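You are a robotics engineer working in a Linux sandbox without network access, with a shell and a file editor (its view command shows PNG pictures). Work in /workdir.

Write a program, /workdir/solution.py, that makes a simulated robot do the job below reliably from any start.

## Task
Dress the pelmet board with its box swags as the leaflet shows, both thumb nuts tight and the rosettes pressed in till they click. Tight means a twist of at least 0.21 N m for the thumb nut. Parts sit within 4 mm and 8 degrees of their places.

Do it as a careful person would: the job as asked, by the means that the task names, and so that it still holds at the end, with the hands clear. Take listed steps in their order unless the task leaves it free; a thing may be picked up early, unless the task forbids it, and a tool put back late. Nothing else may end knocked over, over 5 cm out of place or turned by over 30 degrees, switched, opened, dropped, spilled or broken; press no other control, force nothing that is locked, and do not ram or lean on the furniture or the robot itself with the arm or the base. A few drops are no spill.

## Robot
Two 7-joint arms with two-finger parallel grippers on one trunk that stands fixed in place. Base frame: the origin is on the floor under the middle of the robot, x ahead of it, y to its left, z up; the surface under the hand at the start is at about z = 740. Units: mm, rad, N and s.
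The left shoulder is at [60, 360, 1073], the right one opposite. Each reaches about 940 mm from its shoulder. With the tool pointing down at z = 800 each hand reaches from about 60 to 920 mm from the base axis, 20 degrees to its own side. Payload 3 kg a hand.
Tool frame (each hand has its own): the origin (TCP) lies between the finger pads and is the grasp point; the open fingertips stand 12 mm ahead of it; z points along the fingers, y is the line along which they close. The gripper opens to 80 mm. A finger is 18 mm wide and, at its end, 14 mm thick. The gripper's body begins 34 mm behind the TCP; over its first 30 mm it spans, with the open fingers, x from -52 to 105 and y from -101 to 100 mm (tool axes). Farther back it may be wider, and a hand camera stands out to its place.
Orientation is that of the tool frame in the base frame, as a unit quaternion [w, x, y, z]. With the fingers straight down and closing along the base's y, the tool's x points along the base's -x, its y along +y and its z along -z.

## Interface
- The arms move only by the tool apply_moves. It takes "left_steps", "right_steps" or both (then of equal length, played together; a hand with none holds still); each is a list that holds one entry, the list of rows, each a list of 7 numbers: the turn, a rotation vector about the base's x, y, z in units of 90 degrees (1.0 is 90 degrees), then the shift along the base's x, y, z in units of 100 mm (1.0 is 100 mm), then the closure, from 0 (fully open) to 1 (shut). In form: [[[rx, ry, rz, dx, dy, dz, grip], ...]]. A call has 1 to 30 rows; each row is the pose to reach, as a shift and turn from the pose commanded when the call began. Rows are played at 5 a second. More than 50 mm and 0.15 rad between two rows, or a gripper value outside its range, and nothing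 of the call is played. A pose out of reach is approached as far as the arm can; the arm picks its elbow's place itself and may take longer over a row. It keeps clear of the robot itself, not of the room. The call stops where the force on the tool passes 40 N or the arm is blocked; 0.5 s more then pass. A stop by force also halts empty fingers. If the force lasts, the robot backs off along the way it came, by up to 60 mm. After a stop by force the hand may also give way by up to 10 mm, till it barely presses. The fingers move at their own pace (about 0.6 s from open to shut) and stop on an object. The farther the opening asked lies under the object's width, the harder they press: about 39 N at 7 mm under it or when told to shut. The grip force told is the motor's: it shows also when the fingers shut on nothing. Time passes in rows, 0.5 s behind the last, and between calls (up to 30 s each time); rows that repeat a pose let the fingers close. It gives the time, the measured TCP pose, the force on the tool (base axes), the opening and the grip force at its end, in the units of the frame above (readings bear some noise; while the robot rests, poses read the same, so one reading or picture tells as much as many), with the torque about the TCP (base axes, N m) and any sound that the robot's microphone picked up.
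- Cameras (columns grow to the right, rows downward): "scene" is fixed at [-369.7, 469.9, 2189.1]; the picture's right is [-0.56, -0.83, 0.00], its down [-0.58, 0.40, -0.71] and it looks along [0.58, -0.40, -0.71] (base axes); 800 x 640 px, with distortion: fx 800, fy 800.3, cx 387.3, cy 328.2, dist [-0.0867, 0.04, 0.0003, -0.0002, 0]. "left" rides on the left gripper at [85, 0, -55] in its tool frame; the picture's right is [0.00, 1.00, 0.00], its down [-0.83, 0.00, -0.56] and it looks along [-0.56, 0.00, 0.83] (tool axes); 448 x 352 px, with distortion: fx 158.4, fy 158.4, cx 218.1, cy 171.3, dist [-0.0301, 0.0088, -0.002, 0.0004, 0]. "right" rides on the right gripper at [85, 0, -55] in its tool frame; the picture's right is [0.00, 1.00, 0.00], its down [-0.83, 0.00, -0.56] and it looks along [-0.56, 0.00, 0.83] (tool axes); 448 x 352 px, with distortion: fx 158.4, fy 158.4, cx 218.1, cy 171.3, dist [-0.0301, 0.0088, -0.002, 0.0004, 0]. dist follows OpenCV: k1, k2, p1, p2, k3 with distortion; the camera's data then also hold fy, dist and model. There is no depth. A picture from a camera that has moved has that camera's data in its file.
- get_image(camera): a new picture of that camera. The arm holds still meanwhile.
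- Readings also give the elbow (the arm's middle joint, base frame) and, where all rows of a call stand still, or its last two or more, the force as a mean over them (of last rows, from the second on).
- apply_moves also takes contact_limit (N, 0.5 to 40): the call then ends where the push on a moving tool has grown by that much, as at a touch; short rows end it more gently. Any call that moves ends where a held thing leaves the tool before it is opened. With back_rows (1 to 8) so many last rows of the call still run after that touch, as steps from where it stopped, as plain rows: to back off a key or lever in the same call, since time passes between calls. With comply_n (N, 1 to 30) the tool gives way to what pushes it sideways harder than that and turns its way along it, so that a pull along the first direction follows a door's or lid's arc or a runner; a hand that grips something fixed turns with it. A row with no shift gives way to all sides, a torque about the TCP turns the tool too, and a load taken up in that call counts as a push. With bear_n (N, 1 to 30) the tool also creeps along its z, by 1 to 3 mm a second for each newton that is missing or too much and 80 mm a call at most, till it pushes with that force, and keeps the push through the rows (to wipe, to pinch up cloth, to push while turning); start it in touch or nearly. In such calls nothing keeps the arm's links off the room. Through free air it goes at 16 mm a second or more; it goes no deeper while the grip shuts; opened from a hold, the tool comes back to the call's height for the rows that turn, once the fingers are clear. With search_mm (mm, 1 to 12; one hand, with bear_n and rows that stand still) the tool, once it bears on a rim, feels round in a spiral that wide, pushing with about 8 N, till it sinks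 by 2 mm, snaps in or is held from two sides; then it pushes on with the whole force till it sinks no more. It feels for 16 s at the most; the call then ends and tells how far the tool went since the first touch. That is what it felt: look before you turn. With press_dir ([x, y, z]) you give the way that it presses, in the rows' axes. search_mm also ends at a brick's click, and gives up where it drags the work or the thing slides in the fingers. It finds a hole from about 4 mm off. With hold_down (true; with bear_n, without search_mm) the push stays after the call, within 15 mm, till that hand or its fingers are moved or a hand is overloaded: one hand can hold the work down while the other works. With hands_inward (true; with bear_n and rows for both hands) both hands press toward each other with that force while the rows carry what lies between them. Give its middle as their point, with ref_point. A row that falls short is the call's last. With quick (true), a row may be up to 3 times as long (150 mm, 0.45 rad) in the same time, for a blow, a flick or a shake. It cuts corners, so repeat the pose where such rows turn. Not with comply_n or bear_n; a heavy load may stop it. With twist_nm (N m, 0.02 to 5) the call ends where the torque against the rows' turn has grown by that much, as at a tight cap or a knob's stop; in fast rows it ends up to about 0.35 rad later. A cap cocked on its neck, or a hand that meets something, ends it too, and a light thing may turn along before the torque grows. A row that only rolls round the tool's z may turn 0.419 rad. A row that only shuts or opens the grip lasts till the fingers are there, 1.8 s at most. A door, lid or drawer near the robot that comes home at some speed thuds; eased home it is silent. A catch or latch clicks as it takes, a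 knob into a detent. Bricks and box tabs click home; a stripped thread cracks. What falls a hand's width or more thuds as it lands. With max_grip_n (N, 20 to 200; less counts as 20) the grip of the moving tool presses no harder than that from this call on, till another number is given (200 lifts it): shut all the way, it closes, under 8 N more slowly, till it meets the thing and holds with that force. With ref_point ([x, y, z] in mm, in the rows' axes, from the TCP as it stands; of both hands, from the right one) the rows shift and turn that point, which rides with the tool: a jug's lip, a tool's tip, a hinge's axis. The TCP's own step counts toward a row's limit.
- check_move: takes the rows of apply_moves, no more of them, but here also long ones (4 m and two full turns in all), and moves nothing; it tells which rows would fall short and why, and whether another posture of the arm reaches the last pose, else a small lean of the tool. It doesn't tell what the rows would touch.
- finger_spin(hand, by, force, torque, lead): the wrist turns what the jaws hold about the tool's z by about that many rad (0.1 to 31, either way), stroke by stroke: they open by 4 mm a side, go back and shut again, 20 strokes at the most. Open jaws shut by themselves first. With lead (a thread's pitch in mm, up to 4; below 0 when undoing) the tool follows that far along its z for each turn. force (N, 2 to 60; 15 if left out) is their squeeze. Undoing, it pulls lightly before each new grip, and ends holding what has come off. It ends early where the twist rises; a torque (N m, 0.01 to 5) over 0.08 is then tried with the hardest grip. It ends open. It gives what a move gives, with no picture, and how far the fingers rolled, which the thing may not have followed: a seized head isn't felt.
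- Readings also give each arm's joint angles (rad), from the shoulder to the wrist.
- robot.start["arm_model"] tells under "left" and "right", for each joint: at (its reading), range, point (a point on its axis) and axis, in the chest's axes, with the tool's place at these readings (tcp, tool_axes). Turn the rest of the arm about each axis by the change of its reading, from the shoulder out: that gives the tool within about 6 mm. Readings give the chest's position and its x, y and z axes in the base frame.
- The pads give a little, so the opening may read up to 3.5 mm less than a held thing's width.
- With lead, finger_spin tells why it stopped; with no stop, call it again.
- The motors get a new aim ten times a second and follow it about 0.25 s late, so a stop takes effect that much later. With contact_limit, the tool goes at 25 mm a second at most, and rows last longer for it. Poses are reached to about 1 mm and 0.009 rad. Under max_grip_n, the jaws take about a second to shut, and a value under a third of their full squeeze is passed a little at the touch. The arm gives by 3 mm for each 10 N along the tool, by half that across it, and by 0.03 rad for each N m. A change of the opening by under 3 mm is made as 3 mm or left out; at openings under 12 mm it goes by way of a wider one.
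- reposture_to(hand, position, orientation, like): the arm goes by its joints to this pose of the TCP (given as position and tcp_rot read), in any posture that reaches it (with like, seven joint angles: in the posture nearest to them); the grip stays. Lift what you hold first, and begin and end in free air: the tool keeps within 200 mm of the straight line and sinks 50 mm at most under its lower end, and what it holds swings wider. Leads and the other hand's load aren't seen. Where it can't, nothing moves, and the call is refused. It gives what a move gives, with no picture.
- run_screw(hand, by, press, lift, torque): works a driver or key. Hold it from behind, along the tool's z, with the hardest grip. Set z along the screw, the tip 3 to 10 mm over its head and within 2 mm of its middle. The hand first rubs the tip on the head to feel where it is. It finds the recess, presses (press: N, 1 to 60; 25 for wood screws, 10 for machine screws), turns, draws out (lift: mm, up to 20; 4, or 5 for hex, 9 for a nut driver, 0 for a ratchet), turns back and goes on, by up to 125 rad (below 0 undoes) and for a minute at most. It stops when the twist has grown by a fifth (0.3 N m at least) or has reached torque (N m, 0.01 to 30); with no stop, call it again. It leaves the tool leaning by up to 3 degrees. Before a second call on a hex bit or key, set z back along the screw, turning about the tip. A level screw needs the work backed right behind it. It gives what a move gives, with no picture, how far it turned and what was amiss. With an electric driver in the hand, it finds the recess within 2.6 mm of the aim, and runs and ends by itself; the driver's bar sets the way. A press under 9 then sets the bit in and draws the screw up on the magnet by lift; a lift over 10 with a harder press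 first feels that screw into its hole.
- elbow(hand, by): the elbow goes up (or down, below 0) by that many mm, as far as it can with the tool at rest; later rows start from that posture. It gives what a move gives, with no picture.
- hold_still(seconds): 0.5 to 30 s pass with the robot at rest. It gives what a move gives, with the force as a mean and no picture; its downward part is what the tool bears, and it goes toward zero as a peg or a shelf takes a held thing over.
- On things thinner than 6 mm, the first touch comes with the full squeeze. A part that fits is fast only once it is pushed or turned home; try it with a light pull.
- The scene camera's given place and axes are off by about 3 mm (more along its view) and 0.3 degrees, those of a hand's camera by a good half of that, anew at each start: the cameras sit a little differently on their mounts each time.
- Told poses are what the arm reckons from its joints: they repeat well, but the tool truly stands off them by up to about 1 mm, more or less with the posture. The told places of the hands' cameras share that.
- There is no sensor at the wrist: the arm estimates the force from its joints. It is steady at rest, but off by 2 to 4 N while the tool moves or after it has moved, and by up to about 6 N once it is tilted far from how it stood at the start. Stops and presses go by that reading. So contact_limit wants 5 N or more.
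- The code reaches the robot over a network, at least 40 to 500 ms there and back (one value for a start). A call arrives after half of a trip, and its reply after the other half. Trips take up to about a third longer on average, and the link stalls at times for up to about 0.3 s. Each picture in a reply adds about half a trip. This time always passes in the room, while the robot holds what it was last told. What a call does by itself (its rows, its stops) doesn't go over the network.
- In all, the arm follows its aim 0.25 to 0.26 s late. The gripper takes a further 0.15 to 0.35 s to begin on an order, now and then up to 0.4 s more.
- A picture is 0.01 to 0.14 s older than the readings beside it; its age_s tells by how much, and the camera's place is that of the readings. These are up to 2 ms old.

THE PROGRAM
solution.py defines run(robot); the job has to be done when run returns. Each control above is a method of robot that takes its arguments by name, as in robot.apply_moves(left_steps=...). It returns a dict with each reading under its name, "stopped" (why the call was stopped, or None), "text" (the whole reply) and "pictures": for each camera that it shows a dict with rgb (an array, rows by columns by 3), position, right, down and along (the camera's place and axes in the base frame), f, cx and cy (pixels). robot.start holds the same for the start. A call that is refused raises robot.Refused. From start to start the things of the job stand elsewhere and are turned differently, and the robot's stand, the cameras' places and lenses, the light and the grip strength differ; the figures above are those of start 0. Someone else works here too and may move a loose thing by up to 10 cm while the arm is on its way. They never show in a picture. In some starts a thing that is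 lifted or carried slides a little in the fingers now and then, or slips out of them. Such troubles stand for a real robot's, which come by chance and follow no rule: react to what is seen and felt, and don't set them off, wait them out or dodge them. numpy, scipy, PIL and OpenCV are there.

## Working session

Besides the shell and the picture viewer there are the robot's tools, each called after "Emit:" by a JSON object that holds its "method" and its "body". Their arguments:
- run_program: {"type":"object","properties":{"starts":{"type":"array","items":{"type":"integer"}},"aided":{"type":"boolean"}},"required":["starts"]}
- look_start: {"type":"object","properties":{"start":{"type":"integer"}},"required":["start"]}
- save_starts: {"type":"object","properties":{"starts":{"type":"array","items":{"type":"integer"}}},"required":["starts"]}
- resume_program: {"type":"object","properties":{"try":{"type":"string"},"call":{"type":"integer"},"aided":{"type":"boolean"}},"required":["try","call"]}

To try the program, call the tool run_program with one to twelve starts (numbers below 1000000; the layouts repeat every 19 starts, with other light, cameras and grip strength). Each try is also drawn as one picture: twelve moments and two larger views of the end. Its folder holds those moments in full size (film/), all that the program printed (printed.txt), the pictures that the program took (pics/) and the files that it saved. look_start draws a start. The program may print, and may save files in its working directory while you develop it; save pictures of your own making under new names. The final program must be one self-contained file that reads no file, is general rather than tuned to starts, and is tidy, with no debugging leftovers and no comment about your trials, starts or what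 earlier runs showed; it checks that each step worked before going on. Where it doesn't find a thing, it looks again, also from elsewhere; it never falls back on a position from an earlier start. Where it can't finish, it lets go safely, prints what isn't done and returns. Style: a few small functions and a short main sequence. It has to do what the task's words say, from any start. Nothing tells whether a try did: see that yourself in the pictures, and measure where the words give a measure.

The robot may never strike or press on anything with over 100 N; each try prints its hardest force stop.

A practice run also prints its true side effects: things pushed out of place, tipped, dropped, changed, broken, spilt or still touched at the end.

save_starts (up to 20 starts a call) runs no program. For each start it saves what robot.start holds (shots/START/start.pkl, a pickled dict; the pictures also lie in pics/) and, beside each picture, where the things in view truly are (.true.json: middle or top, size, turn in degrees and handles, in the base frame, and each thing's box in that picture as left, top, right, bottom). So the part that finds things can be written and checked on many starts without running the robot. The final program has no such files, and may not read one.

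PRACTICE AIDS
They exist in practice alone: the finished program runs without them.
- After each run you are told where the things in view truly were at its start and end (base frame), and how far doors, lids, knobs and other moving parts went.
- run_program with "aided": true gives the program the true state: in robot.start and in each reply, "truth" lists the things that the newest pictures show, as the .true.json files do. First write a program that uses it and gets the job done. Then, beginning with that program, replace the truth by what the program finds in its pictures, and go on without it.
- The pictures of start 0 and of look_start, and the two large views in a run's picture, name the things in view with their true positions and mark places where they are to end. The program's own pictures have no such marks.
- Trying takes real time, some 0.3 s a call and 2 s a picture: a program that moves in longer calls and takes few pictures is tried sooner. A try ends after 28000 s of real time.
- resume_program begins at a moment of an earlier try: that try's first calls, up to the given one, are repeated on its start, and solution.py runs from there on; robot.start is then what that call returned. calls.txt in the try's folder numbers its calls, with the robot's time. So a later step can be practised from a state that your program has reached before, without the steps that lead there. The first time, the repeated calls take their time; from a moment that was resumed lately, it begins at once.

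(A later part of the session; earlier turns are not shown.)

Emit:
{"method": "run_program", "body": {"starts": [0,15], "aided": true}}

```text
start 0: the program ran to its end; ended at 308 s after 164 calls; force stops 0; side effects: none; picture: runs/031_start0/film.png
truly, at the start (base frame, mm): sample swag middle [587.0, 235.0, 815.0], turned -90.0 degrees; sample swag middle [587.0, -535.0, 815.0], turned -90.0 degrees; pleated tail middle [733.0, 160.0, 832.0], turned -90.0 degrees; pleated tail middle [733.0, -460.0, 832.0], turned -90.0 degrees; fabric bell middle [732.0, 260.0, 858.0], turned -90.0 degrees; cover strip middle [647.0, -173.0, 756.0], turned -90.0 degrees; thumb nut middle [576.0, -149.0, 747.0], turned -62.0 degrees; gold rosette middle [760.0, -554.0, 814.0], turned -90.0 degrees; thumb nut middle [548.0, -91.0, 747.0], turned -84.0 degrees; gold rosette middle [760.0, -626.0, 814.0], turned -90.0 degrees
truly, at the end (base frame, mm): sample swag middle [587.0, 236.0, 815.0], turned -90.0 degrees; sample swag middle [587.0, -535.0, 815.0], turned -90.0 degrees; pleated tail middle [733.0, 160.0, 832.0], turned -90.0 degrees; pleated tail middle [733.0, -460.0, 832.0], turned -90.0 degrees; fabric bell middle [732.0, 260.0, 858.0], turned -90.0 degrees; cover strip middle [599.0, -173.0, 756.0], turned -90.0 degrees; thumb nut middle [542.0, -300.0, 747.0], turned -69.0 degrees; gold rosette middle [760.0, -554.0, 814.0], turned -90.0 degrees; thumb nut middle [543.0, -50.0, 747.0], turned -84.0 degrees; gold rosette middle [760.0, -626.0, 814.0], turned -90.0 degrees
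 2.61  0.06 -0.47  0.02 -5.85 -0.1 ] [0.55 0.85 0.  ]
  c131 v24 measure at  moved [ 0.58 -0.08 -0.77  0.03 -4.22  0.11] [0.23 0.   0.95]
  c131 v24 measure at  moved [-1.37 -0.45 -0.01  0.13  1.24  0.41] [0.21 0.   0.95]
  c136 t248 r sink/apply_ [-145.94  362.13  -39.34    0.29    0.22   89.78] F [1.0, -1.2, 1.8] o 33.5  stopped in row 21 (right hand): the force on the tool changed by as much as was asked; the commanded pose now  
  c137 t250 r open/apply_ [-145.84  362.03  -39.34    0.29    0.22   89.78] F [1.3, -1.3, 1.8] o 43.7   
the swag is no longer as it was gripped; 1 more tries
      drift [ 0.3   0.44  0.25  0.08 -0.01 -0.01]
  c142 v25 search [-140.6  385.7    0.1] [0.9 0.7 0.8] | [-140.5  409.2   -1.7] [0.6 0.3 0. ] | [-135.6  248.3    0.3] [0.6 0.2 0. ]
      drift [ 0.16 -0.58  0.18 -0.03  0.05 -0.05]
  c146 v26 home_in at [-139.26  386.36  -44.57    0.      0.     -0.  ] moved [ 1.37  0.65  0.05  0.    0.   -0.11] [0.88 0.75 1.  ]
  c147 t273 r open/apply_ [-146.54  361.7     5.66   -0.1    -0.16   90.27] F [-0.7, -1.6, -0.9] o 49.5   
  c149 t278 r open/apply_ [-145.84  362.83  -39.54    0.16    0.22   89.78] F [-2.2, -1.9, -0.3] o 33.5   
      drift [ 0.33 -0.28 -0.01  0.03  0.05 -0.1 ]
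  c155 v27 measure at  moved [-0.28 -0.03 -1.25 -0.03 -0.05 -0.27] [0.44 0.6  1.  ]
  c155 v27 measure at  moved [-0.31 -0.08 -0.65  0.01 -0.46  0.02] [0.23 0.   0.95]
  c155 v27 measure at  moved [-1.18 -0.17 -0.59  0.03  4.17 -0.24] [0.45 0.5  1.  ]
  c155 v27 measure at  moved [ 2.14 -0.32 -0.46  0.13 -3.34 -0.02] [0.56 0.75 0.  ]
  c155 v27 measure at  moved [ 3.12 -0.09 -0.2  -0.02 -0.49 -0.54] [0.34 0.55 1.  ]
  c155 v27 measure at  moved [ 2.27  0.02 -0.59  0.05 -6.23 -0.15] [0.45 0.9  0.  ]
  c155 v27 measure at  moved [ 0.36 -0.15 -0.93  0.06 -4.44  0.09] [0.23 0.   0.85]
  c155 v27 measure at  moved [-1.78 -0.32 -0.    0.09  0.85  0.3 ] [0.16 0.   0.85]
  c160 t298 r sink/apply_ [-146.04  362.53  -39.34    0.03   -0.16   90.27] F [-0.9, -0.4, 1.8] o 33.5  stopped in row 20 (right hand): the force on the tool changed by as much as was asked; the commanded pose now  
  c161 t300 r open/apply_ [-145.74  363.33  -39.24    0.03   -0.16   90.27] F [-0.1, -0.6, 1.6] o 43.7   
the swag is no longer as it was gripped; 0 more tries
Gave up: the swag is no longer as it was gripped. Not done: the left swag, the right swag, the bell, the left tail, the right tail, the cover strip, the right thumb nut, the left thumb nut, the left rosette, the right rosette

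start 15: the program crashed; ended at 95 s after 58 calls; force stops 0; side effects: none; picture: runs/031_start15/film.png
truly, at the start (base frame, mm): sample swag middle [581.0, -249.0, 815.0], turned -135.0 degrees; sample swag middle [37.0, -793.0, 815.0], turned -135.0 degrees; pleated tail middle [632.0, -405.0, 832.0], turned -135.0 degrees; pleated tail middle [193.0, -844.0, 832.0], turned -135.0 degrees; fabric bell middle [701.0, -334.0, 858.0], turned -135.0 degrees; cover strip middle [365.0, -569.0, 756.0], turned -137.0 degrees; thumb nut middle [324.0, -480.0, 747.0], turned -151.0 degrees; gold rosette middle [146.0, -930.0, 814.0], turned -135.0 degrees; thumb nut middle [244.0, -556.0, 747.0], turned -119.0 degrees; gold rosette middle [95.0, -980.0, 814.0], turned -135.0 degrees
truly, at the end (base frame, mm): sample swag middle [581.0, -249.0, 815.0], turned -135.0 degrees; sample swag middle [37.0, -793.0, 815.0], turned -135.0 degrees; pleated tail middle [632.0, -405.0, 832.0], turned -135.0 degrees; pleated tail middle [193.0, -844.0, 832.0], turned -135.0 degrees; fabric bell middle [701.0, -334.0, 858.0], turned -135.0 degrees; cover strip middle [365.0, -569.0, 756.0], turned -137.0 degrees; thumb nut middle [276.0, -520.0, 747.0], turned -146.0 degrees; gold rosette middle [146.0, -930.0, 814.0], turned -135.0 degrees; thumb nut middle [192.0, -573.0, 747.0], turned -80.0 degrees; gold rosette middle [95.0, -980.0, 814.0], turned -135.0 degrees
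nd met something; 2 more tries
  c33 t54 r open/apply_ [-171.19  -70.89 -143.     -0.04    0.11  -44.68] F [0.6, -2.0, -1.6] o 80.0   
      drift [-0.03 -0.43 -0.21  0.03 -0.08  0.08]
      TRUTH thumb nut [ 242. -560.  747. -111.    0.] tool [ 323.11 -535.92 1034.8 ]
  c37 v12 search [-65.6   5.6  -1.6] [1.  0.4 1.  0.3 0.4] | [-64.6  41.9  -1.6] [0.8 0.  0.2 0.1 0. ] | [-66.7 -33.1  -1.6] [0.8 0.  0.  0.  0.2]
      drift [-0.03  0.13 -0.72  0.   -0.09  0.09]
  c40 v13 search [-171.6  -75.7    0. ] [1. 1.] | [-175.2  -22.2    0.1] [1. 1.] | [-100.4 -146.4    0. ] [0.2 0.4]
      drift [-0.03 -0.39 -0.38 -0.03 -0.03  0.01]
  c43 v14 home_in at [-169.62  -75.13 -170.94    0.      0.      0.  ] moved [ 1.95  0.59  0.01  0.    0.   -0.03] [0.95 1.  ]
  c45 t72 r open/apply_ [-169.76  -75.13 -123.8    -0.09    0.21  -29.64] F [-2.1, -0.9, -0.9] o 45.0   
  c47 t76 r open/apply_ [-169.55  -75.06 -168.3     0.07   -0.47  -30.05] F [-2.3, -1.4, -1.4] o 28.7   
  c52 t87 r sink/apply_ [-195.17 -118.83 -168.4     0.11    0.04    0.24] F [-0.8, -1.7, 0.5] o 28.7  stopped in row 20 (right hand): the force on the tool changed by as much as was asked; the commanded pose now  
  c53 t88 r open/apply_ [-195.17 -118.83 -168.4     0.11    0.04    0.24] F [-0.8, -2.1, -0.4] o 38.7   
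  c55 t91 r open/apply_ [-194.74 -118.69 -139.      0.11    0.04    0.24] F [-0.1, -2.4, -0.9] o 80.0   
the right hand cannot reach; 1 more tries
the right hand cannot reach; 0 more tries
Gave up: the right hand cannot reach. Not done: drawing the strip forward, the left swag, the right swag, the bell, the left tail, the right tail, the cover strip, the right thumb nut, the left thumb nut, the left rosette, the right rosette
Traceback (most recent call last):
  File "solution.py", line 784, in run
    arm.park()
    ~~~~~~~~^^
  File "solution.py", line 364, in park
    self.travel(goal)
    ~~~~~~~~~~~^^^^^^
  File "solution.py", line 346, in travel
    self.rise()
    ~~~~~~~~~^^
  File "solution.py", line 359, in rise
    self.move(raised(self.tool, SAFE_Z - self.tool[2, 3]))
    ~~~~~~~~~^^^^^^^^^^^^^^^^^^^^^^^^^^^^^^^^^^^^^^^^^^^^^
  File "solution.py", line 326, in move
    raise Trouble(f'the {self.name} hand cannot reach')
<run_path>.Trouble: the right hand cannot reach
```

```bash
cd /workdir && cat dev/build.sh && wc -l src/*.py
```

```text
#!/bin/sh
cd /workdir; cat src/p1.py src/p1b.py src/p2.py src/p2b.py src/p3.py src/p4.py > solution.py
for f in "$@"; do cat dev/$f.py >> solution.py; done
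python3 -c "import ast;ast.parse(open('/workdir/solution.py').read())" && wc -l solution.py
   64 src/p1.py
   51 src/p1b.py
  110 src/p2.py
   27 src/p2b.py
  118 src/p3.py
  414 src/p4.py
  784 total
```

```bash
cd /workdir && cat src/p1.py src/p1b.py src/p2.py src/p2b.py
```

```text
"""Dresses the pelmet board: swags, bell, tails, cover strip, thumb nuts, rosettes.

Poses are 4x4 matrices in the base frame (mm, degrees). In the frame of the board and of each
part, x points to the back, y along the board and z up.
"""
from collections import namedtuple

import cv2
import numpy as np
from numpy.linalg import inv, norm
from scipy.spatial.transform import Rotation


# ---------------------------------------------------------------- geometry

def pose(x=0.0, y=0.0, z=0.0, yaw=0.0, pitch=0.0):
    """A shift, then a pitch about y, then a yaw about the pitched z."""
    T = np.eye(4)
    T[:3, :3] = Rotation.from_euler('YZ', [pitch, yaw], degrees=True).as_matrix()
    T[:3, 3] = x, y, z
    return T


def twist(step):
    """The pose for a shift (mm) and a rotation vector (degrees)."""
    T = pose(*step[:3])
    T[:3, :3] = Rotation.from_rotvec(step[3:], degrees=True).as_matrix()
    return T


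def carry(T, points):
    return np.asarray(points, float) @ T[:3, :3].T + T[:3, 3]


def gap(start, goal):
    """The shift and the turn (degrees) from one pose to another, in base axes."""
    turn = Rotation.from_matrix(goal[:3, :3] @ start[:3, :3].T).as_rotvec(degrees=True)
    return goal[:3, 3] - start[:3, 3], turn


def distance(start, goal):
    return norm(goal[:3, 3] - start[:3, 3])


def raised(T, height):
    return pose(z=height) @ T


def heading(T):
    return np.degrees(np.arctan2(T[1, 0], T[0, 0]))


def box(xs, ys, zs=(0,)):
    return np.array([(x, y, z) for x in xs for y in ys for z in zs], float)


def ring(x, y, z, radius):
    a = np.linspace(0, 2 * np.pi, 20, endpoint=False)
    return np.c_[x + radius * np.cos(a), y + radius * np.sin(a), np.full_like(a, z)]


# ---------------------------------------------------------------- shapes

Outline = namedtuple('Outline', 'points colour sign')    # convex; sign -1 for a hole
Kind = namedtuple('Kind', 'name shape rest')             # rest: height of its origin where it is stored


def plate_shape(length, depth, pitch):
    """The plate that a swag, tail or bell hangs by; the origin is on top, between the holes."""
    top = box((11.2 - depth, 11.2), (-length / 2, length / 2))
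    return [Outline(top, 'red', 1)] + [Outline(ring(0, side * pitch / 2, 0, 4.1), 'red', -1) for side in SIDES]


def peg_shape(ys):
    levels = (0, 3.8), (7.3, 3.8), (9.5, 2.6)
    return [Outline(np.vstack([ring(0, y, z, r) for z, r in levels]), 'brown', 1) for y in ys]


def strip_shape(stud=0):
    """The origin is on top, between the round holes; studs may stand out of these."""
    bores = [np.vstack([ring(0, side * STUD_Y, 0, 4.6), ring(0, side * STUD_Y, stud, 3.7)]) for side in SIDES]
    sockets = [box((-4.2, 4.2), (-4.2, 4.2)) + (SOCKET_X, side * SOCKET_Y, 0) for side in SIDES]
    return [Outline(box((-39, 13), (-236.3, 236.3)), 'red', 1)] + [Outline(hole, 'red', -1) for hole in bores + sockets]


def rosette_shape(squash=1.0):
    """Arm, disc and button; the origin is on the arm, over its peg. A grip may squash it along y."""
    def upright(*rings):
        return np.vstack([ring(0, -8.2, x, r)[:, [2, 0, 1]] for x, r in rings]) * (1, squash, 1)
    return [Outline(box((-45, 7.4), (-6.9 * squash, 6.9 * squash)), 'gilt', 1),
            Outline(upright((-46.6, 20.5), (-51.6, 20.5)), 'gold', 1),
            Outline(upright((-55.4, 6.4), (-57.7, 3.8)), 'red', 1)]


# The board's frame has its origin on the ledge, in the middle of the row of pegs.
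SIDES = 1, -1
LEDGE_Z = 924.6                      # above the floor
PEG_YS = [side * y for y in (18, 82, 146, 184, 220) for side in SIDES]
SWAG_Y, TAIL_Y = 114, 202
STUD_X, STUD_Y = 27.3, 110
SOCKET_X, SOCKET_Y = -24.8, 202.2    # the square holes, in the strip's frame
PLATE_SEAT, STRIP_SEAT = 11, 22.3    # heights of their tops over the ledge
NUT_SEAT, ROSETTE_SEAT = 15, 4       # heights of their tops over the strip

SWAG = Kind('swag', plate_shape(104.4, 34, 64), -44.3)
TAIL = Kind('tail', plate_shape(64.4, 50, 36), -8.3)
BELL = Kind('bell', plate_shape(58, 48.4, 36), -8.3)
STRIP = Kind('cover strip', strip_shape(), -164)
NUT = Kind('thumb nut', [Outline(np.vstack([ring(0, 0, 0, 14.7), ring(0, 0, -9, 14.7)]), 'gold', 1),
                         Outline(ring(0, 0, 0, 3.8), 'gold', -1)], -171)
ROSETTE = Kind('rosette', rosette_shape(), -102.3)

PAD_RIM = np.array([(6.2, 51, 12.5), (6.0, 40.2, 12.2), (2.4, 37, 7.0), (-0.5, 37, 2.9),
                    (-6.2, 39.6, -5.4), (-6.3, 47.9, -5.6), (-1.0, 55.6, 2.1)])
OPEN_PADS = [Outline(PAD_RIM * (1, side, 1), 'dark', 1) for side in SIDES]    # in the tool's frame


# ---------------------------------------------------------------- vision

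# Mixes of red, green and blue that bring a colour out, and the range of tint that tells it from the rest.
COLOURS = {'red': (1, -1.3, 0), 'gold': (0, 1, -1.3), 'gilt': (-0.8, 1.6, -0.8), 'brown': (1, 0, -1.6),
           'dark': (-0.3, -0.4, -0.3)}
TINTS = {'red': (0.05, 0.25), 'gold': (0, 0.12), 'gilt': (0.01, 0.06), 'brown': (-0.15, 0.1)}
LAST_ROW = 288    # the gripper's body hides the rows below

# How far a guess may be off: x, y, z in mm, then about x, y, z in degrees.
LYING = 4, 4, 1, 0.05, 0.05, 3
FIXED = 2, 2, 1, 0.05, 0.05, 0.1
SHIFTED = 3, 3, 3, 0.01, 0.01, 0.01
SEATED = 1, 1, 3, 0.5, 0.5, 1
HELD = 2, 0.4, 1, 0.5, 2, 0.7

Fit = namedtuple('Fit', 'pose shares')


def camera_pose(picture):
    T = pose(*picture['position'])
    T[:3, :3] = Rotation.from_matrix(np.transpose([picture['right'], picture['down'], picture['along']])).as_matrix()
    return T


class View:
    """A picture of a hand camera, balanced on the white body of the gripper."""

    def __init__(self, picture, eye_shift=(0, 0, 0)):
        self.to_camera = inv(pose(*eye_shift) @ camera_pose(picture))
        self.focal = np.array([picture['f'], picture['fy']])
        self.centre = np.array([picture['cx'], picture['cy']])
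        self.dist = picture['dist']
        rgb = np.asarray(picture['rgb'], np.float32)
        white = rgb[310:345, 100:350].mean((0, 1))
        self.rgb = cv2.GaussianBlur(rgb / white * white.mean() / np.median(rgb[:LAST_ROW]), (0, 0), 0.6)

    def project(self, points):
        c = carry(self.to_camera, points)
        x, y = np.moveaxis(c[..., :2] / np.maximum(c[..., 2:], 1), -1, 0).clip(-2, 2)
        k1, k2, p1, p2, k3 = self.dist
        r = x * x + y * y
        bend = 1 + r * (k1 + r * (k2 + r * k3))
        return np.stack([x * bend + 2 * p1 * x * y + p2 * (r + 2 * x * x),
                         y * bend + 2 * p2 * x * y + p1 * (r + 2 * y * y)], -1) * self.focal + self.centre

    def inside(self, pixels):
        return ((pixels > 2) & (pixels < (self.rgb.shape[1] - 3, LAST_ROW))).all(-1)

    def sample(self, pixels):
        return cv2.remap(self.rgb, pixels.astype(np.float32), None, cv2.INTER_LINEAR)

    def tint(self, points, colour):
        """How much a grid of points shows a colour, from 0 to 1, whatever the brightness."""
        pixels = self.project(points)
        rgb = self.sample(pixels)
        return np.interp(rgb @ COLOURS[colour] / (rgb.sum(-1) + 0.1), TINTS[colour], (0, 1)) * self.inside(pixels)


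def silhouette(view, outline, T):
    """Points along the outline's rim as the view sees it, with their outward normals in the picture."""
    pixels = view.project(carry(T, outline.points))
    hull = cv2.convexHull(pixels.astype(np.float32), returnPoints=False)[:, 0]
    rim = []
    for a, b in zip(hull, np.roll(hull, -1)):
        count = int(np.clip(norm(pixels[b] - pixels[a]) / 4, 1, 40))
        share = (np.arange(count)[:, None] + 0.5) / count
        start, way = outline.points[a], outline.points[b] - outline.points[a]
        rim.append(np.c_[start + share * way, np.tile(way / norm(way), (count, 1))])
    points, ways = np.hsplit(np.vstack(rim), 2)
    along = view.project(carry(T, points + ways / 10)) - view.project(carry(T, points))
    normals = along[:, ::-1] * (1, -1) / (norm(along, axis=1)[:, None] + 1e-9)
    return points, normals


def edges(view, outline, T, span):
    """Rim points, normals, and offset and contrast of the best colour edge within span pixels of each."""
    points, normals = silhouette(view, outline, T)
    pixels = view.project(carry(T, points))
    offsets = np.arange(-span - 1, span + 1.1, 0.25)
    profile = view.sample(pixels[:, None] + normals[:, None] * offsets[:, None]) @ COLOURS[outline.colour]
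    drop, offsets = outline.sign * (profile[:, :-8] - profile[:, 8:]), offsets[4:-4]
    best = (drop * (1 - 0.3 * (offsets / span) ** 2)).argmax(1)
    contrast = drop[np.arange(len(best)), best] * (best > 0) * (best < len(offsets) - 1)
    crest = np.maximum(drop - 0.7 * contrast[:, None], 0) * (abs(offsets - offsets[best, None]) < 1.6)
    seen = view.inside(pixels)
    return points[seen], normals[seen], (crest @ offsets / (crest.sum(1) + 1e-9))[seen], contrast[seen]


def fit(view, shape, guess, slack):
    """Fits a shape to the colour edges; slack is how far the guess may be off (mm, degrees, own axes).

    Returns the pose and, for each outline, the share of its rim that lies on an edge.
    """
    step, prior = np.zeros(6), np.diag(1 / np.square(slack))
    for span in (7, 7, 5, 4, 3, 2.5, 2.5, 2.5):
        T = guess @ twist(step)
        nudged = [guess @ twist(step + nudge) for nudge in np.eye(6) / 10]
        matrix, vector, shares = prior.copy(), -prior @ step, []
        for outline in shape:
            points, normals, offset, contrast = edges(view, outline, T, span)
            pixels = view.project(carry(T, points))
            slope = 10 * np.array([((view.project(carry(N, points)) - pixels) * normals).sum(1) for N in nudged])
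            weight = np.clip(contrast / 0.04 - 0.5, 0, 1) / (1 + (4 * offset / span) ** 2) ** 2
            matrix += slope * weight @ slope.T
            vector += slope * weight @ offset
            shares.append(np.sum((contrast > 0.03) & (abs(offset) < 1)) / max(len(points), 10))
        step += np.linalg.solve(matrix, vector)
    return Fit(guess @ twist(step), np.array(shares))


def stencil(shape, yaw, half, cell):
    """A plan of the shape that is positive just inside its rims and negative just outside."""
    plan = np.zeros((2 * half + 1, 2 * half + 1), np.uint8)
    for outline in shape:
        corners = np.int32(16 * (carry(pose(yaw=yaw), outline.points)[:, 1::-1] / cell + half))
        cv2.fillConvexPoly(plan, cv2.convexHull(corners), 255 * (outline.sign > 0), cv2.LINE_AA, 4)
    return np.float32(plan) - cv2.GaussianBlur(np.float32(plan), (0, 0), 2.5)


def search(view, shape, frame, xs, ys, yaws, cell=2.0):
    """Fits of a shape that lies level in an area of the frame's plane, the best first."""
    half = int(max(norm(outline.points[:, :2], axis=1).max() for outline in shape) / cell) + 8
    axes = [np.arange(min(ends) - half * cell, max(ends) + half * cell, cell) for ends in (xs, ys)]
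    grid = np.stack(np.meshgrid(*axes, [0.0], indexing='ij'), -1)[:, :, 0]
    tint = np.float32(view.tint(carry(frame, grid), shape[0].colour))
    scores = np.array([cv2.matchTemplate(tint, stencil(shape, yaw, half, cell), cv2.TM_CCORR) for yaw in yaws])
    grid, best, fits = grid[half:-half, half:-half], scores.max(0), []
    for _ in range(5):
        i, k = np.unravel_index(best.argmax(), best.shape)
        guess = frame @ pose(*grid[i, k], yaw=yaws[scores[:, i, k].argmax()])
        found = fit(view, shape, guess, LYING)
        if all(distance(found.pose, other.pose) > 20 for other in fits):
            fits.append(found)
        best[norm(grid - grid[i, k], axis=-1) < 22] = -np.inf
    return sorted(fits, key=lambda found: -found.shares.mean())
```

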